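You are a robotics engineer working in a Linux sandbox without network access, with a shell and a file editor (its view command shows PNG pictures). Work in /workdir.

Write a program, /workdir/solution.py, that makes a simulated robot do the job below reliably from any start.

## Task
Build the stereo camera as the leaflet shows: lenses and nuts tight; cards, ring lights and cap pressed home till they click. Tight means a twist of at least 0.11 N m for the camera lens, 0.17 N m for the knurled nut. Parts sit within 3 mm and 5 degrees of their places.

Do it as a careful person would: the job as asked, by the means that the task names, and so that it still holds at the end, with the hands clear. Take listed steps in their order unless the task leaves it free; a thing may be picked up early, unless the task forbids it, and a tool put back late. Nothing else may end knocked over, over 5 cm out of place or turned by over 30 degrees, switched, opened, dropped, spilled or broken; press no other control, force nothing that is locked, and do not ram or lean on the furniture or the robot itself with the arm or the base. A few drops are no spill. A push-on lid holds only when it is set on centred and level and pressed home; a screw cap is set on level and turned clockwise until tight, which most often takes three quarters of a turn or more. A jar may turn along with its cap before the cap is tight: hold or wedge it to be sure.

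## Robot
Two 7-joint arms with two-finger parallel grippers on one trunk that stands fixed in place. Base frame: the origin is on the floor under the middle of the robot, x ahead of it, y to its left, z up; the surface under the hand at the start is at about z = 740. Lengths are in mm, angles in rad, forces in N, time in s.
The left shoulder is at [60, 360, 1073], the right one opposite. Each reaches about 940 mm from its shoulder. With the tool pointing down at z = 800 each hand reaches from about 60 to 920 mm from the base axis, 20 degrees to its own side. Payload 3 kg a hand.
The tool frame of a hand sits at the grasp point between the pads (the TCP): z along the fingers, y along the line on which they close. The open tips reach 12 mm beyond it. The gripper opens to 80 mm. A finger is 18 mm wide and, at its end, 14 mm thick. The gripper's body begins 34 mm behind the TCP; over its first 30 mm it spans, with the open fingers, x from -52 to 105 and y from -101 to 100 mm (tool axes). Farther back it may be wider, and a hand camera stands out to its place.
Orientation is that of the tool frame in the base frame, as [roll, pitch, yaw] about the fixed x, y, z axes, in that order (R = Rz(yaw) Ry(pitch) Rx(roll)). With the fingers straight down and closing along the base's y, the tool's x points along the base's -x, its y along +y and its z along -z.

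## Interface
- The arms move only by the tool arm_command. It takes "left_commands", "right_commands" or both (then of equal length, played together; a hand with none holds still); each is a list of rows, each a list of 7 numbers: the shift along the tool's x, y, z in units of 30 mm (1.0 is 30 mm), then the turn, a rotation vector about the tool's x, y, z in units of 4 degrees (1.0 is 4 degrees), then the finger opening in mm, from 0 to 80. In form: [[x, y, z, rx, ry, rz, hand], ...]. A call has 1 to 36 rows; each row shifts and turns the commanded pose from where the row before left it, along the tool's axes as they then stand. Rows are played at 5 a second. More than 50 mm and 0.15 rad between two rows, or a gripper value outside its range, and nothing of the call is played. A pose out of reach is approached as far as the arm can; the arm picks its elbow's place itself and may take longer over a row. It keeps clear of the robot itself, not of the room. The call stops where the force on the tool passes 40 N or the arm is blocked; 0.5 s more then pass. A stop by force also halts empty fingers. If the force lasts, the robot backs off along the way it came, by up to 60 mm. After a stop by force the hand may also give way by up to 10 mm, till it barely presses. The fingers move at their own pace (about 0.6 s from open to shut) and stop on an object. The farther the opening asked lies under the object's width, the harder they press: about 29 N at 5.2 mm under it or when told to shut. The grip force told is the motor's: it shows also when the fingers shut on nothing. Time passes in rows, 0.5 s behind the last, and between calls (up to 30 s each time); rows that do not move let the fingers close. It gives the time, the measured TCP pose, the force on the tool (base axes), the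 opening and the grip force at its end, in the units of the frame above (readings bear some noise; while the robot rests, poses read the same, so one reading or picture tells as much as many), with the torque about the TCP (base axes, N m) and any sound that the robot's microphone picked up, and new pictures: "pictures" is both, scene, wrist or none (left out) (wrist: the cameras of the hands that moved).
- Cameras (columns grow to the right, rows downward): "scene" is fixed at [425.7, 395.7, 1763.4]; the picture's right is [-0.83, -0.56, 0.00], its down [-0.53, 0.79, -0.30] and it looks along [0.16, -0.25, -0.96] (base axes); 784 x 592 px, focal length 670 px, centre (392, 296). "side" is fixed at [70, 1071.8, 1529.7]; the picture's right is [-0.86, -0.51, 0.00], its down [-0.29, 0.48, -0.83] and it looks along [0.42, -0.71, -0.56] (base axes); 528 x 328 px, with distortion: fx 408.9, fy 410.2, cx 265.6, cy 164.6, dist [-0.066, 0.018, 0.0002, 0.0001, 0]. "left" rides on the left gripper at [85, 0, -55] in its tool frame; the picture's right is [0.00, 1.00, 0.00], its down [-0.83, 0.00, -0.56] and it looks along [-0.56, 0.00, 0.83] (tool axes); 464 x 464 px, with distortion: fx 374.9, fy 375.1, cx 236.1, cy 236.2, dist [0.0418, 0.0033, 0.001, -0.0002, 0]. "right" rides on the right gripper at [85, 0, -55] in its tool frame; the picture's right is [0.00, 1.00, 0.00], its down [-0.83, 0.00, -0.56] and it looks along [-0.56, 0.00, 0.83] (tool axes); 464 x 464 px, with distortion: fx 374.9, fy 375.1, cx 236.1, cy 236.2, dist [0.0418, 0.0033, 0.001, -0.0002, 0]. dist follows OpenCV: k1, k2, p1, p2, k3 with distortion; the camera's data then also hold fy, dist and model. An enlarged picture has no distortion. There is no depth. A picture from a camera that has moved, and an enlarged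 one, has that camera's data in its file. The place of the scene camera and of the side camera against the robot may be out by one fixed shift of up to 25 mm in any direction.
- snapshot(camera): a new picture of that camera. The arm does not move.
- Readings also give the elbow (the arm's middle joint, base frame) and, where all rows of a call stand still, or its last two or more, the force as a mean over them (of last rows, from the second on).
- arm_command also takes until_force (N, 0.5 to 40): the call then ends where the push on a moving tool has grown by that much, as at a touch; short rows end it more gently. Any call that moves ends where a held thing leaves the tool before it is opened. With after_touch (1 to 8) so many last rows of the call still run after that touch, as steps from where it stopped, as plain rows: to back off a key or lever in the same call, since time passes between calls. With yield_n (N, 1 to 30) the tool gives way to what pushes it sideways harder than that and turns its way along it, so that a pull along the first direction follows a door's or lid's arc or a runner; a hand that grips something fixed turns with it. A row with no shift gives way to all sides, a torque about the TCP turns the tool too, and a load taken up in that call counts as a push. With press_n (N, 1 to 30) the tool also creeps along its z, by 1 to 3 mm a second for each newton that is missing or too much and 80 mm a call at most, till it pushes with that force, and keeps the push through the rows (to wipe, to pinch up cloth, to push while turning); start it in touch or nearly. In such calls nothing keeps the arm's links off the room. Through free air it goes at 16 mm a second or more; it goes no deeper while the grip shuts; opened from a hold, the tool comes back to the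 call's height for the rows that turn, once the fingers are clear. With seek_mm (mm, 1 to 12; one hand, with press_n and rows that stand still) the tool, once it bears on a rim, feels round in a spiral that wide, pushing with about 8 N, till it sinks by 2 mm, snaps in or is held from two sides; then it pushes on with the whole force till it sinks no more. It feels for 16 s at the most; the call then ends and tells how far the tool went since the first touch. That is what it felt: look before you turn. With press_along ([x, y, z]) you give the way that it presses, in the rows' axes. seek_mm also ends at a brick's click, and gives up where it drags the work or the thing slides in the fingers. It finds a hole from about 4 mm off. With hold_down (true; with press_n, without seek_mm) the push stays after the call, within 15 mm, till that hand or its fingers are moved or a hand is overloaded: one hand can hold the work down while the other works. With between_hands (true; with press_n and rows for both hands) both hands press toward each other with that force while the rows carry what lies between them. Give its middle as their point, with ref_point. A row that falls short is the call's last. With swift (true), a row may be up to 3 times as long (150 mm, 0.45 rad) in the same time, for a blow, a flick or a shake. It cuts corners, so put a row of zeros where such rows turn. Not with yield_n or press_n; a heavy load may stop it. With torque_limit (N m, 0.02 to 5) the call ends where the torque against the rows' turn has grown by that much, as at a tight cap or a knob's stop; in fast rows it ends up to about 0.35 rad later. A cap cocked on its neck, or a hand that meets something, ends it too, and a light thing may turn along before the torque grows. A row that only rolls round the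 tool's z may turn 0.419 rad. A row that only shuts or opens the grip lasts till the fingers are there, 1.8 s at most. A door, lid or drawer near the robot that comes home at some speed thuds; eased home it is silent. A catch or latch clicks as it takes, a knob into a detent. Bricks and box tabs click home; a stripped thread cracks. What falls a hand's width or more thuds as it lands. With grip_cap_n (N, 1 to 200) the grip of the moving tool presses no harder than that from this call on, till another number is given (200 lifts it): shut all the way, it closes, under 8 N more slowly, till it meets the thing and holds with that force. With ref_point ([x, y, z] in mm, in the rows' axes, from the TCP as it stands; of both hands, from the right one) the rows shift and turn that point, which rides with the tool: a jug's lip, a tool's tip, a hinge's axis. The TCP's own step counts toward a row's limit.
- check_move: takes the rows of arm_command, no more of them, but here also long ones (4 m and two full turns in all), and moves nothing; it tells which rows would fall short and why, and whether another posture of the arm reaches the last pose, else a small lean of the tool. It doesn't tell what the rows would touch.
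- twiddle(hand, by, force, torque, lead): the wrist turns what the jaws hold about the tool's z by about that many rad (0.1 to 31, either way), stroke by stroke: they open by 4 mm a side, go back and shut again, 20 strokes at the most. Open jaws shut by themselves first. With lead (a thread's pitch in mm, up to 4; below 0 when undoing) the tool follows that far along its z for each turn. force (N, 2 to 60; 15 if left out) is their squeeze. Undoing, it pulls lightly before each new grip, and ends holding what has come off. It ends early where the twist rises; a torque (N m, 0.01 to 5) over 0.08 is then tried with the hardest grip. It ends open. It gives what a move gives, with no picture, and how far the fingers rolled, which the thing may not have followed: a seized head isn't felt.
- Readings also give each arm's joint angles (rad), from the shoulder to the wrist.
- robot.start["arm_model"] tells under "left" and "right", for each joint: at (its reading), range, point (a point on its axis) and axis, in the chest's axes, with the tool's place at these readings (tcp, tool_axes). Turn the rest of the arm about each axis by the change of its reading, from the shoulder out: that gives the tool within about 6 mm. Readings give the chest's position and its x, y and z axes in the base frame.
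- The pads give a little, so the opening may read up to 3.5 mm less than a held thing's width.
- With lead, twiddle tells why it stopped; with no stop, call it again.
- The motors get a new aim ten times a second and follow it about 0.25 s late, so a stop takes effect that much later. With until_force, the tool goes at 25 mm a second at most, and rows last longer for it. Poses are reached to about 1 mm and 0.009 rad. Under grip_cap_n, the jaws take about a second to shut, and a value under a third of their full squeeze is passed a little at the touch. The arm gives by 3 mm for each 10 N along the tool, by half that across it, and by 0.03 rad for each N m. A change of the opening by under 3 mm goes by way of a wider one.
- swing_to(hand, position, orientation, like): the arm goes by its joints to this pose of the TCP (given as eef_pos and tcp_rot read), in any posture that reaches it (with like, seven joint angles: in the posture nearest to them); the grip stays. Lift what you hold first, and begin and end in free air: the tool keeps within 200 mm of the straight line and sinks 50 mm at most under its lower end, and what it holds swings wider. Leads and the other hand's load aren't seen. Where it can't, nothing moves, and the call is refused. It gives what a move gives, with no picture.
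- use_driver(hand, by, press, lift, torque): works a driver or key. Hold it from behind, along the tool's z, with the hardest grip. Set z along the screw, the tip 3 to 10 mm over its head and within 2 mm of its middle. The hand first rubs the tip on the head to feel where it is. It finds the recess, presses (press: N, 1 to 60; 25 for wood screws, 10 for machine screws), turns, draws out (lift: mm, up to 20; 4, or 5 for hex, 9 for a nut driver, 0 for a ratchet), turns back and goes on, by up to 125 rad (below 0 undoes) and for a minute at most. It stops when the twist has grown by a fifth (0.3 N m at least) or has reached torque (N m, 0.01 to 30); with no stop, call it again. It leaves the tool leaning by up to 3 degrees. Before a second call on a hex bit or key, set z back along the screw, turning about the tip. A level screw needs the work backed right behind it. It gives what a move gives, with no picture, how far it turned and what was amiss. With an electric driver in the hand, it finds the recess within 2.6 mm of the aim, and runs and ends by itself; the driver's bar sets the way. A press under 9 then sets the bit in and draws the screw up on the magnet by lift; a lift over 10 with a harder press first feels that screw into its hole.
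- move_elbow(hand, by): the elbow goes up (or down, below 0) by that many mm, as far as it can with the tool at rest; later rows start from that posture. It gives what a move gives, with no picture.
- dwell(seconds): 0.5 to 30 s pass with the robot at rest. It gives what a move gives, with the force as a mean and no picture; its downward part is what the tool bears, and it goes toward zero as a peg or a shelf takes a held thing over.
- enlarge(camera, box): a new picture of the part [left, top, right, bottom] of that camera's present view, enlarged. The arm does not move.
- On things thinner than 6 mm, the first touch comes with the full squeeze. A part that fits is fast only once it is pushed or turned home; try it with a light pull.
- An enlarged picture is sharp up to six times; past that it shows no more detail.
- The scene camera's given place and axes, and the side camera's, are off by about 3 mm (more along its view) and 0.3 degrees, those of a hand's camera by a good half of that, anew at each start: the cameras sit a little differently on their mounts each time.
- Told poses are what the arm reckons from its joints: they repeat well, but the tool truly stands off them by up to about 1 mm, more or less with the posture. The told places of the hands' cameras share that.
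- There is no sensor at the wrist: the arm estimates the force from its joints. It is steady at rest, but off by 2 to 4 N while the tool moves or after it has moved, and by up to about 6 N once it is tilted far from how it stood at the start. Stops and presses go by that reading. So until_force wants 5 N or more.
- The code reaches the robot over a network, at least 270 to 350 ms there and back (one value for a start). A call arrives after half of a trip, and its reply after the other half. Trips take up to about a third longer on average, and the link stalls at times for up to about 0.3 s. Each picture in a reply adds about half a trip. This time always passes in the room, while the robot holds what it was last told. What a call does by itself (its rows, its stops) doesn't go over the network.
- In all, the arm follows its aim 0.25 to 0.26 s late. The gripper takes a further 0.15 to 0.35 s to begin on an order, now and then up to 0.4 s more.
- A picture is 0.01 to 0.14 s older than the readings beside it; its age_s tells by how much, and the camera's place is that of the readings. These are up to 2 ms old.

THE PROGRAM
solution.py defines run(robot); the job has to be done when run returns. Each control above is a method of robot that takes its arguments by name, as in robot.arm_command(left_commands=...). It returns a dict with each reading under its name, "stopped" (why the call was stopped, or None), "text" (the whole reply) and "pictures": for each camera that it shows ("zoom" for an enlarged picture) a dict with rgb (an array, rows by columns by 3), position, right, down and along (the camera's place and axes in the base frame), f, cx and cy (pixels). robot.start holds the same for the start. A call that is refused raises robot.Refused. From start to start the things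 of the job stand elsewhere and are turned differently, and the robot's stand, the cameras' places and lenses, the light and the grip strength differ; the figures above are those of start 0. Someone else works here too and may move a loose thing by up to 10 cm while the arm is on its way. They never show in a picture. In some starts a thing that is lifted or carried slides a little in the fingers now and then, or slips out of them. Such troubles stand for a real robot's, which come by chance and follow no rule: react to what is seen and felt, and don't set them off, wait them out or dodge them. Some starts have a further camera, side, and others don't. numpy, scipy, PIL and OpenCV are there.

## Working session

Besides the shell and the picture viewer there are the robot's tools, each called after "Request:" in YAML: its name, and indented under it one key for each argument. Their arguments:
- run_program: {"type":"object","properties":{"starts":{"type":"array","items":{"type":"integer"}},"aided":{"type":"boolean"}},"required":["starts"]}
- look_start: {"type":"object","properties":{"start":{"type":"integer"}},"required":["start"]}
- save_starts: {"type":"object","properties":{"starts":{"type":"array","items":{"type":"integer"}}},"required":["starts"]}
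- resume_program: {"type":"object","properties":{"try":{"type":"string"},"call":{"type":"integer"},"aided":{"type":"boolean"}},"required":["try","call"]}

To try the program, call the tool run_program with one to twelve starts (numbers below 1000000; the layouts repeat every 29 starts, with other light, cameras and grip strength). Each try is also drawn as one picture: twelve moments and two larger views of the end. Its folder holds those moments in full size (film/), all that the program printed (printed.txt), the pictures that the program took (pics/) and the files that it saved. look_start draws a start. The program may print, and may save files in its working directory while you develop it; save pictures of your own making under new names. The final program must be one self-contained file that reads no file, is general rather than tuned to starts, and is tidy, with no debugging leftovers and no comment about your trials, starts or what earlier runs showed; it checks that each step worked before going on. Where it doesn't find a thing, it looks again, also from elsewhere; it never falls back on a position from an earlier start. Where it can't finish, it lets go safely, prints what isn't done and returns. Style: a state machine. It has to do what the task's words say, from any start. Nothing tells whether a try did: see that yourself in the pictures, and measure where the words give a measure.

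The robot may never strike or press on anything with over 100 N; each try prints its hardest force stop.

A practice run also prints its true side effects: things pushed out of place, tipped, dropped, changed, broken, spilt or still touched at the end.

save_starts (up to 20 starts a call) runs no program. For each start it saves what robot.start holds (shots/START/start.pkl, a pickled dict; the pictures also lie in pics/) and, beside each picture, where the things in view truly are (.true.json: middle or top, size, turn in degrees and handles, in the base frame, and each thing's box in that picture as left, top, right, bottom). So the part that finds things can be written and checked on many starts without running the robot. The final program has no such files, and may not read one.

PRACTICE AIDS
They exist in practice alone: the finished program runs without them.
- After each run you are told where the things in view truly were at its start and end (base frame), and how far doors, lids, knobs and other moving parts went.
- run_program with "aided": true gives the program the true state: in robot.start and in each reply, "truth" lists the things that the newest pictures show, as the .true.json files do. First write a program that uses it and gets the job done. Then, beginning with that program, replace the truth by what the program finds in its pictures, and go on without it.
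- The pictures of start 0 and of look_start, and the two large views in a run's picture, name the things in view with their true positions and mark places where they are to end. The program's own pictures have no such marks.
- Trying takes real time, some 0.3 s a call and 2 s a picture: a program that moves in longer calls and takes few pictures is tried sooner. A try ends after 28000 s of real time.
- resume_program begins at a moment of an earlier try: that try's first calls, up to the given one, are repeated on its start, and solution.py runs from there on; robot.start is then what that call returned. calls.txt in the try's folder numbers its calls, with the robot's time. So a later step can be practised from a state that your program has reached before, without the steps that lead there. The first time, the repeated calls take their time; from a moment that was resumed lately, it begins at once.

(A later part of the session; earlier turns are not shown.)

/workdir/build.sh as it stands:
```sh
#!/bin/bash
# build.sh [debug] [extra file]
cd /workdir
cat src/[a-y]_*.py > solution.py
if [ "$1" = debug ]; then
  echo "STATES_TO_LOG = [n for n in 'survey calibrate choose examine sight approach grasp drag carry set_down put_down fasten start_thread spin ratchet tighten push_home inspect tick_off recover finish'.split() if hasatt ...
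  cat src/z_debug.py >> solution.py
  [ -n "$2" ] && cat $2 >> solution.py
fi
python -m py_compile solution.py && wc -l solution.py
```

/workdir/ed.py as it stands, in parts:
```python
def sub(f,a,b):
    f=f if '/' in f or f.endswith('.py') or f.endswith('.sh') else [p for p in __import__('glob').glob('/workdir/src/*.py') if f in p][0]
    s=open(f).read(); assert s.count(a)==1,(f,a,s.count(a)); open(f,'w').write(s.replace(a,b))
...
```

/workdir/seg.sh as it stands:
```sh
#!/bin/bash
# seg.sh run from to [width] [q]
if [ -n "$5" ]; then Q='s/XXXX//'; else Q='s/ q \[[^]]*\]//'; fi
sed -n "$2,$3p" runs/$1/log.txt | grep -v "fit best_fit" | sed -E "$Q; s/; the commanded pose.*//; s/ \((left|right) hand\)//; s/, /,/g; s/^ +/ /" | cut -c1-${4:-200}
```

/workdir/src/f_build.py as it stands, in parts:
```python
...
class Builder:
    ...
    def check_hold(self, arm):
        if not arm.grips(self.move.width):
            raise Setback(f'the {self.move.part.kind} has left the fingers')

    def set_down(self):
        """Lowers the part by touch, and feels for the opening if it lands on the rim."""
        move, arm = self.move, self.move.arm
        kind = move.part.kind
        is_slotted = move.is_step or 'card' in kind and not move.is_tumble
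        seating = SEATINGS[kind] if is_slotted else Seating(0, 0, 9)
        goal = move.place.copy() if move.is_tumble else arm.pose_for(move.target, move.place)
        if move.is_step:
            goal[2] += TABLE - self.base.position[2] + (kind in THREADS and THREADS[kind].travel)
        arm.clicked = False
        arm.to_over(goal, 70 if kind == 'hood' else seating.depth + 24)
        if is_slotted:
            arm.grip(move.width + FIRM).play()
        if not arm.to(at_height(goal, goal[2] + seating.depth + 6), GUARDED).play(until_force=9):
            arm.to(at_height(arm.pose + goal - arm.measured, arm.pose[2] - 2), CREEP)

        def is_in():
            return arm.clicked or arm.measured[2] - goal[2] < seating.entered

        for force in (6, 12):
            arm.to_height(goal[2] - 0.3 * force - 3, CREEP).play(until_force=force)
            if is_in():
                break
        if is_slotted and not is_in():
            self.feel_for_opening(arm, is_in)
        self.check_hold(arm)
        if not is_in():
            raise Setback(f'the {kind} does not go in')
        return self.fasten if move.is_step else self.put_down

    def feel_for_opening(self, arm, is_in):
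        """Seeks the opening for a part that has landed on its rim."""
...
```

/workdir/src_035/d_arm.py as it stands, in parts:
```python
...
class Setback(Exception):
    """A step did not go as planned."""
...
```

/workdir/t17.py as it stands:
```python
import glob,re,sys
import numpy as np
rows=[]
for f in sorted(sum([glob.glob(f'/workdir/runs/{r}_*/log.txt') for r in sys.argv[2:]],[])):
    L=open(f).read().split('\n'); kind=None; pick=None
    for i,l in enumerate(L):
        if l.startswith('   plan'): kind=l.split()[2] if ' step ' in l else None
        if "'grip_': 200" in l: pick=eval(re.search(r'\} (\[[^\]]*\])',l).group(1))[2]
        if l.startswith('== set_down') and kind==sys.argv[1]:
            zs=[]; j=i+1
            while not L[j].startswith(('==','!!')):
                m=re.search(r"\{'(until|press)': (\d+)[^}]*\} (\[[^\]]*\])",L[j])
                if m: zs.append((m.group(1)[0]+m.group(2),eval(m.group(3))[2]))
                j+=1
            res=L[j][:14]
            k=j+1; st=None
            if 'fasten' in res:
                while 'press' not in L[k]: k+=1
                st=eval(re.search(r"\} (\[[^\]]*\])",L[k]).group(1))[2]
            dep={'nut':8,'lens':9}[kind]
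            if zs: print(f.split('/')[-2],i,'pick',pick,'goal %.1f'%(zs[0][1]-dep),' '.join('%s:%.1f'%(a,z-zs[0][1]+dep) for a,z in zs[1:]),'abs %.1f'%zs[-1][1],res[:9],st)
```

```bash
cd /workdir && ./seg.sh 036_start107 405 530 190
```

```text
== examine 391.4 5
 . 214 396.4 r 12  [661.8,-351.3,843.9] F [0.2,0.6,-1.0] Tz 0.02 w 34.0 0.1 
 look 60 [661.8,-351.3,843.9,135.65,0.0,0.03]
 . 216 399.6 r 9  [661.8,-351.3,844.1] F [-0.2,0.2,0.5] Tz -0.11 w 34.0 0.0 
 look 61 [661.8,-351.3,844.1,20.49,0.0,0.21]
 . 218 402.8 r 9  [661.4,-350.8,844.2] F [0.6,0.7,0.4] Tz -0.08 w 34.0 0.1 
 look 62 [661.4,-350.8,844.2,-94.29,0.0,0.09]
 identify lens sure 0.96 [661.99,-351.74,755.65] lean 0 guess [661.78,-350.85,755.65] 
== choose 402.8 5
 plan right lens step 29.2 [661.99,-351.74,772.5,41.98,0.0,0.0] -> [680.72,76.29,817.46,114.81,0.0,0.0] cost 0.16 cpu 0.28
== approach 402.8 5
 . 220 407.9 r 10  [662.0,-351.9,844.2] F [0.0,1.0,-0.9] Tz -0.17 w 42.2 0.1 
 look 63 [662.0,-351.9,844.2,41.92,0.0,-0.03]
 fit approach lens 1 score 0.96 n 174 moved [0.27,0.08,0.0] [0.0,0.0,0.0] at [662.26,-351.65,740.0] -78.0 
== grasp 407.9 5
 . 223 410.5 r 4  [662.3,-351.6,791.3] F [0.4,1.4,1.1] Tz -0.14 w 42.2 0.1 
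 . 224 412.3 r 5 {'until': 10} [662.6,-351.5,772.4] F [-0.8,-0.1,-0.1] Tz 0.03 w 42.2 0.1 
 . 225 414.0 r 2 {'grip_': 200} [662.5,-351.5,772.4] F [-0.2,-0.2,0.5] Tz -0.07 w 28.9 12.2 
== carry 414.0 5
 . 226 419.2 r 22  [681.9,75.8,865.2] F [0.5,-0.6,-1.6] Tz 0.0 w 28.9 12.5 
 look 64 [681.9,75.8,865.2,114.51,-0.17,-0.09]
 fit locate_assembly base 6 score 0.69 n 527 moved [0.14,-0.14,0.42] [0.0,0.0,0.01] at [679.83,0.73,740.42] -90.3 
 fit locate_assembly cube 1 score 0.78 n 222 moved [-0.33,0.2,0.0] [0.0,0.0,0.01] at [679.92,75.93,752.42] -90.3 
== set_down 419.2 5
 . 228 421.7 r 2  [679.6,77.0,847.4] F [1.9,0.0,-0.4] Tz -0.12 w 28.9 12.3 
 . 229 423.1 r 1  [679.7,76.8,847.4] F [1.2,-0.1,0.0] Tz -0.08 w 28.9 29.6 
 . 230 424.8 r 4 {'until': 9} [679.6,77.8,829.4] F [0.2,1.1,-0.3] Tz 0.03 w 28.9 29.6 
 . 231 427.2 r 8 {'until': 6} [679.3,77.0,823.2] F [0.8,-0.4,0.4] Tz -0.02 w 28.9 30.0 ["stopped in row 8: force
 . 232 429.2 r 5 {'until': 12} [679.3,77.2,823.1] F [0.8,0.5,0.3] Tz -0.02 w 28.9 30.0 ["stopped in row 5: force
 . 233 436.6 r 33 {'press': 3} [678.8,77.1,823.0] F [0.4,0.0,2.7] Tz 0.12 w 28.9 30.2 
!! set_down Setback the lens does not go in 
== recover 436.6 5
 . 234 438.3 l 3  [419.9,570.4,1040.3] F [1.3,-1.7,-0.8] Tz 0.01 w 61.8 0.0 
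== carry 438.3 5
 . 235 440.6 r 7  [680.2,76.8,863.9] F [0.9,0.4,-1.1] Tz 0.01 w 28.9 29.8 
 look 65 [680.2,76.8,863.9,114.51,0.17,-0.21]
 fit locate_assembly base 6 score 0.47 n 536 moved [0.07,-0.06,0.3] [0.0,0.0,0.02] at [679.69,0.82,740.3] -90.5 
 fit locate_assembly cube 1 score 0.04 n 216 moved [0.2,-0.2,0.0] [0.0,0.0,0.0] at [680.2,75.82,752.3] -90.5 
== set_down 440.6 5
 . 237 443.0 r 2  [678.6,78.2,846.7] F [-1.3,0.2,-1.7] Tz -0.14 w 28.9 29.7 
 . 238 444.0 r 1  [678.5,78.1,846.5] F [-0.3,0.2,-2.3] Tz -0.08 w 28.9 29.8 
 . 239 445.7 r 4 {'until': 9} [679.4,78.3,832.7] F [-0.5,-0.1,5.6] Tz -0.02 w 28.9 29.7 
 . 240 447.5 r 8 {'until': 6} [678.7,76.9,832.4] F [0.6,-0.1,-1.0] Tz -0.01 w 28.9 29.9 ["stopped in row 5: force
 . 241 449.5 r 10 {'until': 12} [678.6,76.8,832.5] F [-0.3,0.4,1.8] Tz -0.19 w 28.9 29.8 ["stopped in row 5: force
 . 242 456.9 r 33 {'press': 3} [678.3,76.7,822.9] F [0.4,-0.3,2.6] Tz -0.03 w 28.9 29.5 
!! set_down Setback the lens does not go in 
== recover 456.9 5
 . 243 458.8 l 3  [419.8,570.3,1040.3] F [0.3,-0.3,-0.7] Tz -0.04 w 69.6 0.0 
== carry 458.8 5
 . 244 461.1 r 7  [681.0,76.1,863.3] F [0.3,0.1,-0.7] Tz -0.15 w 28.9 30.0 
 look 66 [681.0,76.1,863.3,115.03,0.11,0.21]
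 fit locate_assembly base 6 score 0.45 n 542 moved [0.1,-0.07,0.38] [0.0,0.0,0.04] at [679.51,0.69,740.38] -90.4 
 fit locate_assembly cube 1 score 0.05 n 221 moved [0.07,0.24,0.0] [0.0,0.0,0.01] at [680.03,75.93,752.38] -90.4 
== set_down 461.1 5
 . 246 463.5 r 2  [679.2,77.9,847.6] F [-0.3,1.0,-1.1] Tz -0.05 w 28.9 29.8 
 . 247 464.6 r 1  [678.9,77.5,846.9] F [0.3,0.2,-2.0] Tz -0.03 w 28.9 29.4 
 . 248 466.2 r 4 {'until': 9} [679.0,77.5,828.7] F [0.9,0.0,-1.1] Tz 0.0 w 28.9 29.3 
 . 249 468.6 r 8 {'until': 6} [678.2,77.2,822.9] F [0.3,0.7,0.6] Tz 0.03 w 28.9 29.4 ["stopped in row 7: force
 . 250 470.6 r 5 {'until': 12} [679.4,77.3,822.7] F [-0.4,-0.4,1.2] Tz -0.15 w 28.9 29.7 ["stopped in row 5: force
 . 251 478.1 r 33 {'press': 3} [678.7,77.3,822.5] F [-0.7,-0.4,3.2] Tz -0.02 w 28.9 30.0 
!! set_down Setback the lens does not go in 
== recover 478.1 5
 . 252 479.9 l 3  [419.7,570.3,1040.3] F [1.6,-0.8,-0.7] Tz -0.07 w 77.7 0.1 
 STALE
== carry 479.9 5
 . 253 485.0 r 21  [661.8,-351.8,863.1] F [-0.4,0.1,-1.7] Tz -0.09 w 28.5 29.6 
 look 67 [661.8,-351.8,863.1,41.8,-0.17,-0.02]
 STALE
== set_down 485.0 5
 . 255 487.5 r 4  [663.1,-350.3,795.7] F [0.3,0.3,-0.1] Tz -0.03 w 28.5 29.3 
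 . 256 489.2 r 4 {'until': 9} [663.4,-350.1,780.0] F [-0.5,1.4,3.3] Tz 0.03 w 28.9 29.3 
 . 257 491.4 r 7 {'until': 6} [663.3,-350.2,768.6] F [0.4,0.0,3.1] Tz -0.05 w 28.9 29.4 
 STALE
== put_down 491.4 5
 . 258 494.9 r 10  [662.8,-350.2,843.2] F [0.5,0.4,0.4] Tz -0.2 w 37.7 0.1 
 STALE
== choose 494.9 5
 STALE
== survey 494.9 5
 . 259 497.0 r 6  [418.2,-569.7,1038.3] F [-0.2,1.3,-0.1] Tz -0.17 w 37.7 0.0 
 . 260 499.1 l 5  [620.2,479.7,1150.1] F [0.7,-1.2,-0.7] Tz -0.11 w 77.7 0.0 
 look 68 [620.2,479.7,1150.1,-0.14,20.0,-0.19]
 . 262 501.5 l 5  [739.8,299.6,1100.3] F [1.1,-1.2,-0.6] Tz -0.01 w 77.7 0.1 
 look 69 [739.8,299.6,1100.3,-0.21,0.11,-0.09]
```

```bash
cd /workdir && cp -r src src_036 && cat ed.py && python - <<'EOF'
from ed import *
sub('src/f_build.py', """        if is_slotted and not is_in():
            self.feel_for_opening(arm, is_in)
        self.check_hold(arm)
        if not is_in():
            raise Setback(f'the {kind} does not go in')
""", """        if is_slotted and not is_in():
            with suppress(Setback):
                self.feel_for_opening(arm, is_in)
        self.check_hold(arm)
        if not is_in() and seating.host != 'cube':      # lifting a lens might pull its cube out
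            raise Setback(f'the {kind} does not go in')
""")
EOF
diff -r src src_036; ./build.sh debug; export OMP_NUM_THREADS=1; time python fake.py 2 drop:3,move:filter | tail -20
```

```text
def sub(f,a,b):
    f=f if '/' in f or f.endswith('.py') or f.endswith('.sh') else [p for p in __import__('glob').glob('/workdir/src/*.py') if f in p][0]
    s=open(f).read(); assert s.count(a)==1,(f,a,s.count(a)); open(f,'w').write(s.replace(a,b))
def between(f,a,b,new):
    f=[p for p in __import__('glob').glob('/workdir/src/*.py') if f in p][0]
    s=open(f).read(); i=s.index(a); j=s.index(b,i) if b else len(s); open(f,'w').write(s[:i]+new+s[j:])
diff -r src/f_build.py src_036/f_build.py
447,448c447
<             with suppress(Setback):
<                 self.feel_for_opening(arm, is_in)
---
>             self.feel_for_opening(arm, is_in)
450c449
<         if not is_in() and seating.host != 'cube':      # lifting a lens might pull its cube out
---
>         if not is_in():
2500 solution.py
Setback: the projector has left the fingers
Setback: the filter is not where it was thought to be
seated 15 t 920.5000000000417
real	1m43.063s
user	1m42.318s
sys	0m0.778s
```

```bash
cd /workdir; awk 'length>100' src/[a-y]_*.py
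```

```text
(no output)
```

Request:
run_program:
  starts: [119,120,121,122,123,124,125,126,127,128,129,130]

```text
start 119: the program ran to its end; ended at 989 s after 344 calls; force stops 0; side effects: none; picture: runs/037_start119/film.png
truly, at the start (base frame, mm): camera base middle [591.0, 198.0, 752.0], turned -96.0 degrees; camera cube middle [864.0, 449.0, 759.0], turned 157.0 degrees; camera cube middle [725.0, 677.0, 759.0], turned -170.0 degrees; pattern projector middle [493.0, 385.0, 771.0], turned 2.0 degrees; camera hood middle [843.0, 155.0, 782.0], turned 85.0 degrees; lens filter middle [730.0, 53.0, 747.0], turned 167.0 degrees; lens filter middle [764.0, 169.0, 747.0], turned -10.0 degrees; image card middle [725.0, 460.0, 769.0], turned -90.0 degrees; power card middle [725.0, 520.0, 769.0], turned -90.0 degrees; camera lens middle [549.0, -56.0, 755.0], turned -124.0 degrees; camera lens middle [545.0, -132.0, 755.0], turned -147.0 degrees; knurled nut middle [617.0, 564.0, 748.0], turned 39.0 degrees; ring light middle [488.0, 155.0, 749.0], turned -101.0 degrees; knurled nut middle [684.0, 357.0, 748.0], turned -124.0 degrees; ring light middle [478.0, 19.0, 749.0], turned -121.0 degrees; projector cap middle [640.0, -150.0, 747.0], turned -90.0 degrees
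truly, at the end (base frame, mm): camera base middle [586.0, 197.0, 752.0], turned -96.0 degrees; camera cube middle [578.0, 123.0, 771.0], turned 174.0 degrees; camera cube middle [595.0, 272.0, 771.0], turned 84.0 degrees; pattern projector middle [587.0, 197.0, 783.0], turned -96.0 degrees; camera hood middle [587.0, 198.0, 794.0], turned 84.0 degrees; lens filter middle [578.0, 123.0, 837.0], turned 179.0 degrees; lens filter middle [596.0, 272.0, 837.0], turned -4.0 degrees; image card middle [590.0, 235.0, 776.0], turned -96.0 degrees; power card middle [582.0, 159.0, 776.0], turned -96.0 degrees; camera lens middle [595.0, 272.0, 801.0], turned -44.0 degrees; camera lens middle [578.0, 123.0, 801.0], turned -92.0 degrees; knurled nut middle [602.0, 336.0, 765.0], turned -33.0 degrees; ring light middle [578.0, 123.0, 839.0], turned -151.0 degrees; knurled nut middle [571.0, 58.0, 765.0], turned -135.0 degrees; ring light middle [595.0, 272.0, 839.0], turned -82.0 degrees; projector cap middle [587.0, 198.0, 838.0], turned -66.0 degrees

start 120: the program ran to its end; ended at 1183 s after 436 calls; force stops 0; side effects: none; picture: runs/037_start120/film.png
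truly, at the start (base frame, mm): camera base middle [680.0, 50.0, 752.0], turned -90.0 degrees; camera cube middle [547.0, 12.0, 759.0], turned 135.0 degrees; camera cube middle [636.0, 334.0, 759.0], turned -175.0 degrees; pattern projector middle [875.0, 328.0, 771.0], turned -141.0 degrees; camera hood middle [864.0, 83.0, 782.0], turned -73.0 degrees; lens filter middle [683.0, -404.0, 747.0], turned -171.0 degrees; lens filter middle [669.0, -210.0, 747.0], turned -12.0 degrees; image card middle [775.0, 310.0, 769.0], turned -90.0 degrees; power card middle [775.0, 370.0, 769.0], turned -90.0 degrees; camera lens middle [605.0, 16.0, 755.0], turned 44.0 degrees; camera lens middle [585.0, -290.0, 755.0], turned -11.0 degrees; knurled nut middle [550.0, 181.0, 748.0], turned 39.0 degrees; ring light middle [553.0, -78.0, 749.0], turned 178.0 degrees; knurled nut middle [908.0, 389.0, 748.0], turned 93.0 degrees; ring light middle [835.0, -240.0, 749.0], turned -14.0 degrees; projector cap middle [727.0, -197.0, 747.0], turned 31.0 degrees
truly, at the end (base frame, mm): camera base middle [681.0, 52.0, 752.0], turned -91.0 degrees; camera cube middle [680.0, -23.0, 771.0], turned 179.0 degrees; camera cube middle [682.0, 127.0, 771.0], turned 179.0 degrees; pattern projector middle [681.0, 52.0, 783.0], turned -91.0 degrees; camera hood middle [681.0, 53.0, 794.0], turned -91.0 degrees; lens filter middle [683.0, 128.0, 837.0], turned -142.0 degrees; lens filter middle [679.0, -22.0, 837.0], turned 1.0 degrees; image card middle [682.0, 90.0, 776.0], turned -91.0 degrees; power card middle [680.0, 14.0, 776.0], turned -91.0 degrees; camera lens middle [682.0, 127.0, 801.0], turned 24.0 degrees; camera lens middle [680.0, -23.0, 801.0], turned 62.0 degrees;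 knurled nut middle [684.0, 192.0, 765.0], turned 23.0 degrees; ring light middle [683.0, 128.0, 839.0], turned -137.0 degrees; knurled nut middle [678.0, -88.0, 765.0], turned -130.0 degrees; ring light middle [679.0, -22.0, 839.0], turned 44.0 degrees; projector cap middle [681.0, 53.0, 838.0], turned 61.0 degrees
Setback: the nut has left the fingers

start 121: the program ran to its end; ended at 1108 s after 397 calls; force stops 0; side effects: none; picture: runs/037_start121/film.png
truly, at the start (base frame, mm): camera base middle [640.0, 46.0, 752.0], turned 82.0 degrees; camera cube middle [778.0, 406.0, 759.0], turned 46.0 degrees; camera cube middle [915.0, 325.0, 759.0], turned -58.0 degrees; pattern projector middle [682.0, 251.0, 771.0], turned -87.0 degrees; camera hood middle [841.0, 36.0, 782.0], turned -97.0 degrees; lens filter middle [616.0, -188.0, 747.0], turned 40.0 degrees; lens filter middle [738.0, 3.0, 747.0], turned 10.0 degrees; image card middle [825.0, 260.0, 769.0], turned -90.0 degrees; power card middle [825.0, 320.0, 769.0], turned -90.0 degrees; camera lens middle [800.0, -221.0, 755.0], turned -117.0 degrees; camera lens middle [586.0, -406.0, 755.0], turned -70.0 degrees; knurled nut middle [877.0, 420.0, 748.0], turned -68.0 degrees; ring light middle [735.0, -242.0, 749.0], turned -3.0 degrees; knurled nut middle [679.0, 369.0, 748.0], turned -94.0 degrees; ring light middle [781.0, -326.0, 749.0], turned -88.0 degrees; projector cap middle [856.0, -396.0, 747.0], turned 87.0 degrees
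truly, at the end (base frame, mm): camera base middle [642.0, 43.0, 752.0], turned 80.0 degrees; camera cube middle [629.0, -32.0, 771.0], turned -10.0 degrees; camera cube middle [654.0, 116.0, 771.0], turned -99.0 degrees; pattern projector middle [642.0, 42.0, 783.0], turned -99.0 degrees; camera hood middle [643.0, 42.0, 794.0], turned -100.0 degrees; lens filter middle [631.0, -33.0, 837.0], turned 59.0 degrees; lens filter middle [656.0, 115.0, 837.0], turned 128.0 degrees; image card middle [636.0, 5.0, 776.0], turned -100.0 degrees; power card middle [649.0, 80.0, 776.0], turned -100.0 degrees; camera lens middle [629.0, -32.0, 801.0], turned -55.0 degrees; camera lens middle [654.0, 116.0, 801.0], turned 6.0 degrees; knurled nut middle [665.0, 181.0, 765.0], turned -146.0 degrees; ring light middle [655.0, 116.0, 839.0], turned 17.0 degrees; knurled nut middle [619.0, -95.0, 765.0], turned 172.0 degrees; ring light middle [630.0, -32.0, 839.0], turned -54.0 degrees; projector cap middle [643.0, 42.0, 838.0], turned 167.0 degrees

start 122: the program ran to its end; ended at 1163 s after 423 calls; force stops 0; side effects: none; picture: runs/037_start122/film.png
truly, at the start (base frame, mm): camera base middle [716.0, 170.0, 752.0], turned -178.0 degrees; camera cube middle [514.0, 407.0, 759.0], turned 66.0 degrees; camera cube middle [601.0, 447.0, 759.0], turned -44.0 degrees; pattern projector middle [643.0, 344.0, 771.0], turned 155.0 degrees; camera hood middle [817.0, -89.0, 782.0], turned 99.0 degrees; lens filter middle [488.0, 7.0, 747.0], turned 92.0 degrees; lens filter middle [616.0, -167.0, 747.0], turned -4.0 degrees; image card middle [725.0, 360.0, 769.0], turned -90.0 degrees; power card middle [725.0, 420.0, 769.0], turned -90.0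 degrees; camera lens middle [551.0, -66.0, 755.0], turned -111.0 degrees; camera lens middle [550.0, -283.0, 755.0], turned 61.0 degrees; knurled nut middle [584.0, 506.0, 748.0], turned 40.0 degrees; ring light middle [630.0, -65.0, 749.0], turned 41.0 degrees; knurled nut middle [674.0, 274.0, 748.0], turned 1.0 degrees; ring light middle [704.0, -332.0, 749.0], turned 106.0 degrees; projector cap middle [477.0, -165.0, 747.0], turned -136.0 degrees
truly, at the end (base frame, mm): camera base middle [555.0, 183.0, 752.0], turned 92.0 degrees; camera cube middle [558.0, 108.0, 771.0], turned 2.0 degrees; camera cube middle [552.0, 258.0, 771.0], turned -88.0 degrees; pattern projector middle [555.0, 183.0, 783.0], turned 92.0 degrees; camera hood middle [556.0, 183.0, 794.0], turned -88.0 degrees; lens filter middle [553.0, 257.0, 837.0], turned -161.0 degrees; lens filter middle [560.0, 108.0, 837.0], turned 28.0 degrees; image card middle [557.0, 145.0, 776.0], turned -87.0 degrees; power card middle [554.0, 221.0, 776.0], turned -88.0 degrees; camera lens middle [558.0, 108.0, 801.0], turned -52.0 degrees; camera lens middle [552.0, 258.0, 801.0], turned 166.0 degrees; knurled nut middle [561.0, 44.0, 765.0], turned -8.0 degrees; ring light middle [553.0, 258.0, 839.0], turned 59.0 degrees; knurled nut middle [549.0, 323.0, 765.0], turned 70.0 degrees; ring light middle [559.0, 108.0, 839.0], turned 139.0 degrees; projector cap middle [556.0, 183.0, 838.0], turned -118.0 degrees
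Setback: the cube has left the fingers
Setback: the lens has left the fingers

start 123: the program ran to its end; ended at 1059 s after 359 calls; force stops 0; side effects: none; picture: runs/037_start123/film.png
truly, at the start (base frame, mm): camera base middle [660.0, 54.0, 752.0], turned -89.0 degrees; camera cube middle [604.0, 290.0, 759.0], turned -105.0 degrees; camera cube middle [571.0, 488.0, 759.0], turned 50.0 degrees; pattern projector middle [715.0, 515.0, 771.0], turned 26.0 degrees; camera hood middle [778.0, 35.0, 782.0], turned 90.0 degrees; lens filter middle [552.0, -128.0, 747.0], turned -41.0 degrees; lens filter middle [573.0, -437.0, 747.0], turned -26.0 degrees; image card middle [775.0, 260.0, 769.0], turned -90.0 degrees; power card middle [775.0, 320.0, 769.0], turned -90.0 degrees; camera lens middle [775.0, -258.0, 755.0], turned 79.0 degrees; camera lens middle [886.0, -179.0, 755.0], turned -160.0 degrees; knurled nut middle [888.0, 264.0, 748.0], turned 127.0 degrees; ring light middle [903.0, -278.0, 749.0], turned -75.0 degrees; knurled nut middle [665.0, 373.0, 748.0], turned -158.0 degrees; ring light middle [641.0, -314.0, 749.0], turned 106.0 degrees; projector cap middle [818.0, -194.0, 747.0], turned -99.0 degrees
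truly, at the end (base frame, mm): camera base middle [659.0, 57.0, 752.0], turned -89.0 degrees; camera cube middle [660.0, -18.0, 771.0], turned -179.0 degrees; camera cube middle [658.0, 132.0, 771.0], turned 0.0 degrees; pattern projector middle [660.0, 57.0, 783.0], turned -89.0 degrees; camera hood middle [660.0, 57.0, 794.0], turned 91.0 degrees; lens filter middle [659.0, 133.0, 837.0], turned -12.0 degrees; lens filter middle [661.0, -17.0, 837.0], turned 20.0 degrees; image card middle [659.0, 95.0, 776.0], turned -89.0 degrees; power card middle [660.0, 19.0, 776.0], turned -89.0 degrees; camera lens middle [658.0, 132.0, 801.0], turned 149.0 degrees; camera lens middle [660.0, -18.0, 801.0], turned -149.0 degrees; knurled nut middle [661.0, -83.0, 765.0], turned 164.0 degrees; ring light middle [661.0, -17.0, 839.0], turned -29.0 degrees; knurled nut middle [657.0, 197.0, 765.0], turned 144.0 degrees; ring light middle [658.0, 132.0, 839.0], turned 152.0 degrees; projector cap middle [660.0, 57.0, 838.0], turned -68.0 degrees

start 124: the program ran to its end; ended at 923 s after 307 calls; force stops 0; side effects: none; picture: runs/037_start124/film.png
truly, at the start (base frame, mm): camera base middle [614.0, -142.0, 752.0], turned -94.0 degrees; camera cube middle [624.0, 348.0, 759.0], turned -110.0 degrees; camera cube middle [520.0, 47.0, 759.0], turned -130.0 degrees; pattern projector middle [538.0, 282.0, 771.0], turned 38.0 degrees; camera hood middle [771.0, 80.0, 782.0], turned 78.0 degrees; lens filter middle [510.0, -438.0, 747.0], turned 97.0 degrees; lens filter middle [551.0, -381.0, 747.0], turned -16.0 degrees; image card middle [725.0, 260.0, 769.0], turned -90.0 degrees; power card middle [725.0, 320.0, 769.0], turned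 -90.0 degrees; camera lens middle [782.0, -344.0, 755.0], turned -113.0 degrees; camera lens middle [745.0, -226.0, 755.0], turned 177.0 degrees; knurled nut middle [522.0, 170.0, 748.0], turned 152.0 degrees; ring light middle [507.0, -53.0, 749.0], turned 25.0 degrees; knurled nut middle [735.0, 405.0, 748.0], turned 177.0 degrees; ring light middle [808.0, -280.0, 749.0], turned 178.0 degrees; projector cap middle [699.0, -347.0, 747.0], turned -3.0 degrees
truly, at the end (base frame, mm): camera base middle [613.0, -142.0, 752.0], turned -95.0 degrees; camera cube middle [620.0, -68.0, 771.0], turned 174.0 degrees; camera cube middle [605.0, -217.0, 771.0], turned -95.0 degrees; pattern projector middle [613.0, -142.0, 783.0], turned -95.0 degrees; camera hood middle [612.0, -141.0, 794.0], turned 85.0 degrees; lens filter middle [606.0, -215.0, 837.0], turned 125.0 degrees; lens filter middle [619.0, -66.0, 837.0], turned 8.0 degrees; image card middle [616.0, -104.0, 776.0], turned -96.0 degrees; power card middle [609.0, -180.0, 776.0], turned 85.0 degrees; camera lens middle [620.0, -68.0, 801.0], turned -48.0 degrees; camera lens middle [605.0, -217.0, 801.0], turned -133.0 degrees; knurled nut middle [599.0, -282.0, 765.0], turned -180.0 degrees; ring light middle [606.0, -216.0, 839.0], turned 66.0 degrees; knurled nut middle [626.0, -3.0, 765.0], turned 108.0 degrees; ring light middle [619.0, -66.0, 839.0], turned -157.0 degrees; projector cap middle [612.0, -141.0, 838.0], turned 6.0 degrees

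start 125: the program ran to its end; ended at 1007 s after 364 calls; force stops 0; side effects: none; picture: runs/037_start125/film.png
truly, at the start (base frame, mm): camera base middle [727.0, 103.0, 752.0], turned -89.0 degrees; camera cube middle [509.0, 408.0, 759.0], turned 62.0 degrees; camera cube middle [635.0, 236.0, 759.0], turned 81.0 degrees; pattern projector middle [568.0, 277.0, 771.0], turned 129.0 degrees; camera hood middle [870.0, 221.0, 782.0], turned -95.0 degrees; lens filter middle [755.0, -116.0, 747.0], turned 58.0 degrees; lens filter middle [665.0, -158.0, 747.0], turned -170.0 degrees; image card middle [775.0, 410.0, 769.0], turned -90.0 degrees; power card middle [775.0, 470.0, 769.0], turned -90.0 degrees; camera lens middle [548.0, -296.0, 755.0], turned 178.0 degrees; camera lens middle [806.0, 12.0, 755.0], turned 153.0 degrees; knurled nut middle [523.0, 500.0, 748.0], turned 107.0 degrees; ring light middle [563.0, 49.0, 749.0], turned -155.0 degrees; knurled nut middle [714.0, 326.0, 748.0], turned -62.0 degrees; ring light middle [591.0, -121.0, 749.0], turned -137.0 degrees; projector cap middle [686.0, -280.0, 747.0], turned -56.0 degrees
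truly, at the end (base frame, mm): camera base middle [728.0, 103.0, 752.0], turned -90.0 degrees; camera cube middle [729.0, 179.0, 771.0], turned 0.0 degrees; camera cube middle [728.0, 29.0, 771.0], turned 90.0 degrees; pattern projector middle [729.0, 104.0, 783.0], turned 90.0 degrees; camera hood middle [727.0, 104.0, 794.0], turned -91.0 degrees; lens filter middle [726.0, 30.0, 837.0], turned 65.0 degrees; lens filter middle [728.0, 180.0, 837.0], turned -171.0 degrees; image card middle [728.0, 141.0, 776.0], turned -90.0 degrees; power card middle [728.0, 65.0, 776.0], turned -90.0 degrees; camera lens middle [729.0, 179.0, 801.0], turned -95.0 degrees; camera lens middle [728.0, 29.0, 801.0], turned -77.0 degrees; knurled nut middle [727.0, -37.0, 765.0], turned 92.0 degrees; ring light middle [728.0, 179.0, 839.0], turned -140.0 degrees; knurled nut middle [729.0, 243.0, 765.0], turned -134.0 degrees; ring light middle [727.0, 29.0, 839.0], turned -122.0 degrees; projector cap middle [727.0, 104.0, 838.0], turned -56.0 degrees

start 126: the program ran to its end; ended at 987 s after 351 calls; force stops 0; side effects: none; picture: runs/037_start126/film.png
truly, at the start (base frame, mm): camera base middle [589.0, 37.0, 752.0], turned -89.0 degrees; camera cube middle [578.0, 299.0, 759.0], turned -24.0 degrees; camera cube middle [454.0, 84.0, 759.0], turned 129.0 degrees; pattern projector middle [746.0, 287.0, 771.0], turned 178.0 degrees; camera hood middle [691.0, 72.0, 782.0], turned -87.0 degrees; lens filter middle [775.0, -12.0, 747.0], turned 100.0 degrees; lens filter middle [508.0, -6.0, 747.0], turned 142.0 degrees; image card middle [675.0, 310.0, 769.0], turned -90.0 degrees; power card middle [675.0, 370.0, 769.0], turned -90.0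 degrees; camera lens middle [679.0, -324.0, 755.0], turned 136.0 degrees; camera lens middle [606.0, -253.0, 755.0], turned -80.0 degrees; knurled nut middle [493.0, 374.0, 748.0], turned 179.0 degrees; ring light middle [730.0, -150.0, 749.0], turned 12.0 degrees; knurled nut middle [651.0, 456.0, 748.0], turned -41.0 degrees; ring light middle [440.0, -120.0, 749.0], turned 150.0 degrees; projector cap middle [426.0, -27.0, 747.0], turned -173.0 degrees
truly, at the end (base frame, mm): camera base middle [591.0, 37.0, 752.0], turned -90.0 degrees; camera cube middle [591.0, -37.0, 771.0], turned -90.0 degrees; camera cube middle [591.0, 113.0, 771.0], turned 90.0 degrees; pattern projector middle [591.0, 38.0, 783.0], turned 90.0 degrees; camera hood middle [592.0, 38.0, 794.0], turned -90.0 degrees; lens filter middle [591.0, 114.0, 837.0], turned 146.0 degrees; lens filter middle [592.0, -36.0, 837.0], turned -142.0 degrees; image card middle [591.0, 75.0, 776.0], turned -90.0 degrees; power card middle [591.0, -1.0, 776.0], turned -90.0 degrees; camera lens middle [591.0, 113.0, 801.0], turned -135.0 degrees; camera lens middle [591.0, -37.0, 801.0], turned -25.0 degrees; knurled nut middle [591.0, -103.0, 765.0], turned -152.0 degrees; ring light middle [592.0, -37.0, 839.0], turned 27.0 degrees; knurled nut middle [591.0, 177.0, 765.0], turned -88.0 degrees; ring light middle [591.0, 113.0, 839.0], turned 165.0 degrees; projector cap middle [592.0, 38.0, 838.0], turned -156.0 degrees

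start 127: the program ran to its end; ended at 987 s after 355 calls; force stops 0; side effects: none; picture: runs/037_start127/film.png
truly, at the start (base frame, mm): camera base middle [734.0, 41.0, 752.0], turned -90.0 degrees; camera cube middle [674.0, 356.0, 759.0], turned 101.0 degrees; camera cube middle [657.0, 152.0, 759.0], turned 107.0 degrees; pattern projector middle [921.0, 411.0, 771.0], turned -160.0 degrees; camera hood middle [882.0, 66.0, 782.0], turned 95.0 degrees; lens filter middle [628.0, -240.0, 747.0], turned 90.0 degrees; lens filter middle [600.0, -300.0, 747.0], turned -27.0 degrees; image card middle [825.0, 310.0, 769.0], turned -90.0 degrees; power card middle [825.0, 370.0, 769.0], turned -90.0 degrees; camera lens middle [717.0, -215.0, 755.0], turned 127.0 degrees; camera lens middle [867.0, -304.0, 755.0], turned 98.0 degrees; knurled nut middle [593.0, 172.0, 748.0], turned 101.0 degrees; ring light middle [617.0, -4.0, 749.0], turned 78.0 degrees; knurled nut middle [597.0, 252.0, 748.0], turned 45.0 degrees; ring light middle [825.0, -221.0, 749.0], turned -9.0 degrees; projector cap middle [787.0, -343.0, 747.0], turned 24.0 degrees
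truly, at the end (base frame, mm): camera base middle [735.0, 41.0, 752.0], turned -91.0 degrees; camera cube middle [733.0, -34.0, 771.0], turned 89.0 degrees; camera cube middle [736.0, 115.0, 771.0], turned 89.0 degrees; pattern projector middle [735.0, 40.0, 783.0], turned 89.0 degrees; camera hood middle [736.0, 42.0, 794.0], turned 89.0 degrees; lens filter middle [737.0, 117.0, 837.0], turned 103.0 degrees; lens filter middle [735.0, -33.0, 837.0], turned 1.0 degrees; image card middle [736.0, 79.0, 776.0], turned -91.0 degrees; power card middle [734.0, 3.0, 776.0], turned -91.0 degrees; camera lens middle [736.0, 115.0, 801.0], turned -144.0 degrees; camera lens middle [733.0, -34.0, 801.0], turned -178.0 degrees; knurled nut middle [738.0, 181.0, 765.0], turned 78.0 degrees; ring light middle [737.0, 117.0, 839.0], turned 46.0 degrees; knurled nut middle [732.0, -99.0, 765.0], turned 62.0 degrees; ring light middle [734.0, -33.0, 839.0], turned 6.0 degrees; projector cap middle [736.0, 42.0, 838.0], turned 52.0 degrees

start 128: the program ran to its end; ended at 1228 s after 457 calls; force stops 0; side effects: none; picture: runs/037_start128/film.png
truly, at the start (base frame, mm): camera base middle [603.0, 144.0, 752.0], turned -78.0 degrees; camera cube middle [730.0, 557.0, 759.0], turned -139.0 degrees; camera cube middle [620.0, 529.0, 759.0], turned 55.0 degrees; pattern projector middle [790.0, 507.0, 771.0], turned -126.0 degrees; camera hood middle [737.0, 93.0, 782.0], turned -98.0 degrees; lens filter middle [601.0, -304.0, 747.0], turned 175.0 degrees; lens filter middle [837.0, 59.0, 747.0], turned -157.0 degrees; image card middle [725.0, 410.0, 769.0], turned -90.0 degrees; power card middle [725.0, 470.0, 769.0], turned -90.0 degrees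; camera lens middle [699.0, -150.0, 755.0], turned -83.0 degrees; camera lens middle [748.0, -235.0, 755.0], turned -31.0 degrees; knurled nut middle [474.0, 140.0, 748.0], turned 129.0 degrees; ring light middle [792.0, -130.0, 749.0], turned -115.0 degrees; knurled nut middle [691.0, 351.0, 748.0], turned -178.0 degrees; ring light middle [511.0, -119.0, 749.0], turned 92.0 degrees; projector cap middle [484.0, 51.0, 747.0], turned 50.0 degrees
truly, at the end (base frame, mm): camera base middle [593.0, 148.0, 752.0], turned -81.0 degrees; camera cube middle [605.0, 73.0, 771.0], turned -171.0 degrees; camera cube middle [581.0, 221.0, 771.0], turned 9.0 degrees; pattern projector middle [593.0, 147.0, 783.0], turned 99.0 degrees; camera hood middle [593.0, 149.0, 794.0], turned -81.0 degrees; lens filter middle [582.0, 223.0, 837.0], turned -131.0 degrees; lens filter middle [605.0, 74.0, 837.0], turned -180.0 degrees; image card middle [587.0, 185.0, 776.0], turned -81.0 degrees; power card middle [599.0, 110.0, 776.0], turned -81.0 degrees; camera lens middle [581.0, 221.0, 801.0], turned -16.0 degrees; camera lens middle [605.0, 73.0, 801.0], turned 36.0 degrees; knurled nut middle [615.0, 9.0, 765.0], turned -179.0 degrees; ring light middle [605.0, 75.0, 839.0], turned -91.0 degrees; knurled nut middle [570.0, 286.0, 765.0], turned 154.0 degrees; ring light middle [581.0, 223.0, 839.0], turned 117.0 degrees; projector cap middle [593.0, 149.0, 838.0], turned 59.0 degrees
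Setback: the cube has left the fingers
Setback: the cube has left the fingers

start 129: the program ran to its end; ended at 1098 s after 398 calls; force stops 0; side effects: none; picture: runs/037_start129/film.png
truly, at the start (base frame, mm): camera base middle [588.0, 36.0, 752.0], turned -73.0 degrees; camera cube middle [533.0, 345.0, 759.0], turned -87.0 degrees; camera cube middle [819.0, 273.0, 759.0], turned -100.0 degrees; pattern projector middle [714.0, 124.0, 771.0], turned -157.0 degrees; camera hood middle [776.0, 54.0, 782.0], turned -90.0 degrees; lens filter middle [726.0, -139.0, 747.0], turned 22.0 degrees; lens filter middle [556.0, -443.0, 747.0], turned 48.0 degrees; image card middle [725.0, 310.0, 769.0], turned -90.0 degrees; power card middle [725.0, 370.0, 769.0], turned -90.0 degrees; camera lens middle [468.0, 58.0, 755.0], turned 142.0 degrees; camera lens middle [600.0, -178.0, 755.0], turned 15.0 degrees; knurled nut middle [643.0, 283.0, 748.0], turned -122.0 degrees; ring light middle [543.0, -298.0, 749.0], turned -143.0 degrees; knurled nut middle [574.0, 242.0, 748.0], turned 130.0 degrees; ring light middle [714.0, -352.0, 749.0], turned -94.0 degrees; projector cap middle [786.0, -146.0, 747.0], turned 147.0 degrees
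truly, at the end (base frame, mm): camera base middle [586.0, 39.0, 752.0], turned -75.0 degrees; camera cube middle [567.0, 112.0, 771.0], turned -75.0 degrees; camera cube middle [606.0, -33.0, 771.0], turned -165.0 degrees; pattern projector middle [586.0, 39.0, 783.0], turned 105.0 degrees; camera hood middle [586.0, 40.0, 794.0], turned -75.0 degrees; lens filter middle [605.0, -32.0, 837.0], turned -8.0 degrees; lens filter middle [567.0, 113.0, 837.0], turned 108.0 degrees; image card middle [576.0, 76.0, 776.0], turned 105.0 degrees; power card middle [596.0, 3.0, 776.0], turned 105.0 degrees; camera lens middle [606.0, -33.0, 801.0], turned -148.0 degrees; camera lens middle [567.0, 112.0, 801.0], turned 85.0 degrees; knurled nut middle [550.0, 175.0, 765.0], turned -140.0 degrees; ring light middle [606.0, -32.0, 839.0], turned -113.0 degrees; knurled nut middle [622.0, -96.0, 765.0], turned -90.0 degrees; ring light middle [567.0, 113.0, 839.0], turned -49.0 degrees; projector cap middle [586.0, 40.0, 838.0], turned 87.0 degrees

start 130: the program ran to its end; ended at 995 s after 337 calls; force stops 0; side effects: none; picture: runs/037_start130/film.png
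truly, at the start (base frame, mm): camera base middle [583.0, 170.0, 752.0], turned 93.0 degrees; camera cube middle [520.0, 418.0, 759.0], turned 84.0 degrees; camera cube middle [692.0, 305.0, 759.0], turned 39.0 degrees; pattern projector middle [798.0, 539.0, 771.0], turned 107.0 degrees; camera hood middle [776.0, 114.0, 782.0], turned -88.0 degrees; lens filter middle [843.0, -302.0, 747.0], turned -88.0 degrees; lens filter middle [762.0, -258.0, 747.0], turned 18.0 degrees; image card middle [775.0, 360.0, 769.0], turned -90.0 degrees; power card middle [775.0, 420.0, 769.0], turned -90.0 degrees; camera lens middle [650.0, -196.0, 755.0], turned 18.0 degrees; camera lens middle [673.0, -53.0, 755.0], turned -68.0 degrees; knurled nut middle [690.0, 365.0, 748.0], turned -13.0 degrees; ring light middle [891.0, 130.0, 749.0], turned 156.0 degrees; knurled nut middle [860.0, 219.0, 748.0], turned -76.0 degrees; ring light middle [748.0, -187.0, 749.0], turned -96.0 degrees; projector cap middle [620.0, -137.0, 747.0], turned -126.0 degrees
truly, at the end (base frame, mm): camera base middle [583.0, 169.0, 752.0], turned 92.0 degrees; camera cube middle [581.0, 244.0, 771.0], turned 2.0 degrees; camera cube middle [586.0, 94.0, 771.0], turned 2.0 degrees; pattern projector middle [583.0, 169.0, 783.0], turned 92.0 degrees; camera hood middle [584.0, 168.0, 794.0], turned -88.0 degrees; lens filter middle [582.0, 242.0, 837.0], turned -57.0 degrees; lens filter middle [586.0, 92.0, 837.0], turned 48.0 degrees; image card middle [584.0, 131.0, 776.0], turned -88.0 degrees; power card middle [582.0, 207.0, 776.0], turned -88.0 degrees; camera lens middle [586.0, 94.0, 801.0], turned 90.0 degrees; camera lens middle [581.0, 244.0, 801.0], turned 3.0 degrees; knurled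 nut middle [587.0, 29.0, 765.0], turned 1.0 degrees; ring light middle [581.0, 243.0, 839.0], turned -99.0 degrees; knurled nut middle [578.0, 309.0, 765.0], turned -114.0 degrees; ring light middle [586.0, 93.0, 839.0], turned -83.0 degrees; projector cap middle [584.0, 168.0, 838.0], turned -124.0 degrees
```

```bash
cd /workdir; for d in runs/037_*; do echo "$d: $(grep -E '^(!!|end)' $d/log.txt | cut -c1-90 | tr '\n' '|')"; done; cat t18.py; python t17.py lens 037 | awk '{print $1,$6,$7,$8,$9,$10,$11,$12}' | column -c 200; python t17.py nut 037 | awk '{print $1,$6,$7,$8,$9,$10,$11,$12}' | column -c 200
```

```text
runs/037_start119: end 989.0 15|
runs/037_start120: !! ratchet Setback the nut has left the fingers |end 1183.1 15|
runs/037_start121: end 1107.3 15|
runs/037_start122: !! carry Setback the cube has left the fingers |!! carry Setback the lens has left the fingers |end 1162.6 15|
runs/037_start123: end 1058.8 15|
runs/037_start124: end 922.7 15|
runs/037_start125: end 1007.2 15|
runs/037_start126: end 986.5 15|
runs/037_start127: end 986.8 15|
runs/037_start128: !! set_down Setback the cube has left the fingers |!! carry Setback the cube has left the fingers |end 1228.0 15|
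runs/037_start129: end 1098.0 15|
runs/037_start130: end 994.7 15|
import glob,re,sys,pickle,os
import numpy as np
wrap=lambda a:(a+180)%360-180
for d in sorted(sum([glob.glob(f'/workdir/runs/{r}_*') for r in sys.argv[2:]],[])):
    if not os.path.exists(d+'/views.pkl'): continue
    V=pickle.load(open(d+'/views.pkl','rb')); L=open(d+'/log.txt').read().split('\n')
    name={'nut':'knurled nut','lens':'camera lens'}[sys.argv[1]]
    def rel(k):
        T=V[k][-1] or []; p=V[k][7]
        n=[t for t in T if t['name']==name]; b=[t for t in T if t['name'] in('camera base',)]
        if not n or not b: return None
        n=min(n,key=lambda t:np.linalg.norm(np.array(t['centre'][:2])-p[:2]))
        return n['yaw']-b[0]['yaw']
    kind=None; last=None; out=[]; state=None; start=None
    for i,l in enumerate(L):
        if l.startswith('   plan'): kind=l.split()[2] if (' step ' in l or ' resume ' in l) else None
        if l.startswith('== '): state=l.split()[1]
        if l.startswith('   look'):
            k=int(l.split()[1])
            if state=='carry': last=k
            if state=='inspect' and kind==sys.argv[1] and start is not None:
                a,b=rel(start),rel(k)
                out.append(None if a is None or b is None else int(wrap(b-a)))
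        if l.startswith('== start_thread') and kind==sys.argv[1] and 'resume' not in [x for x in L[:i] if x.startswith('   plan')][-1]: start=last
    print(os.path.basename(d),out)bash: column: command not found
bash: column: command not found
```

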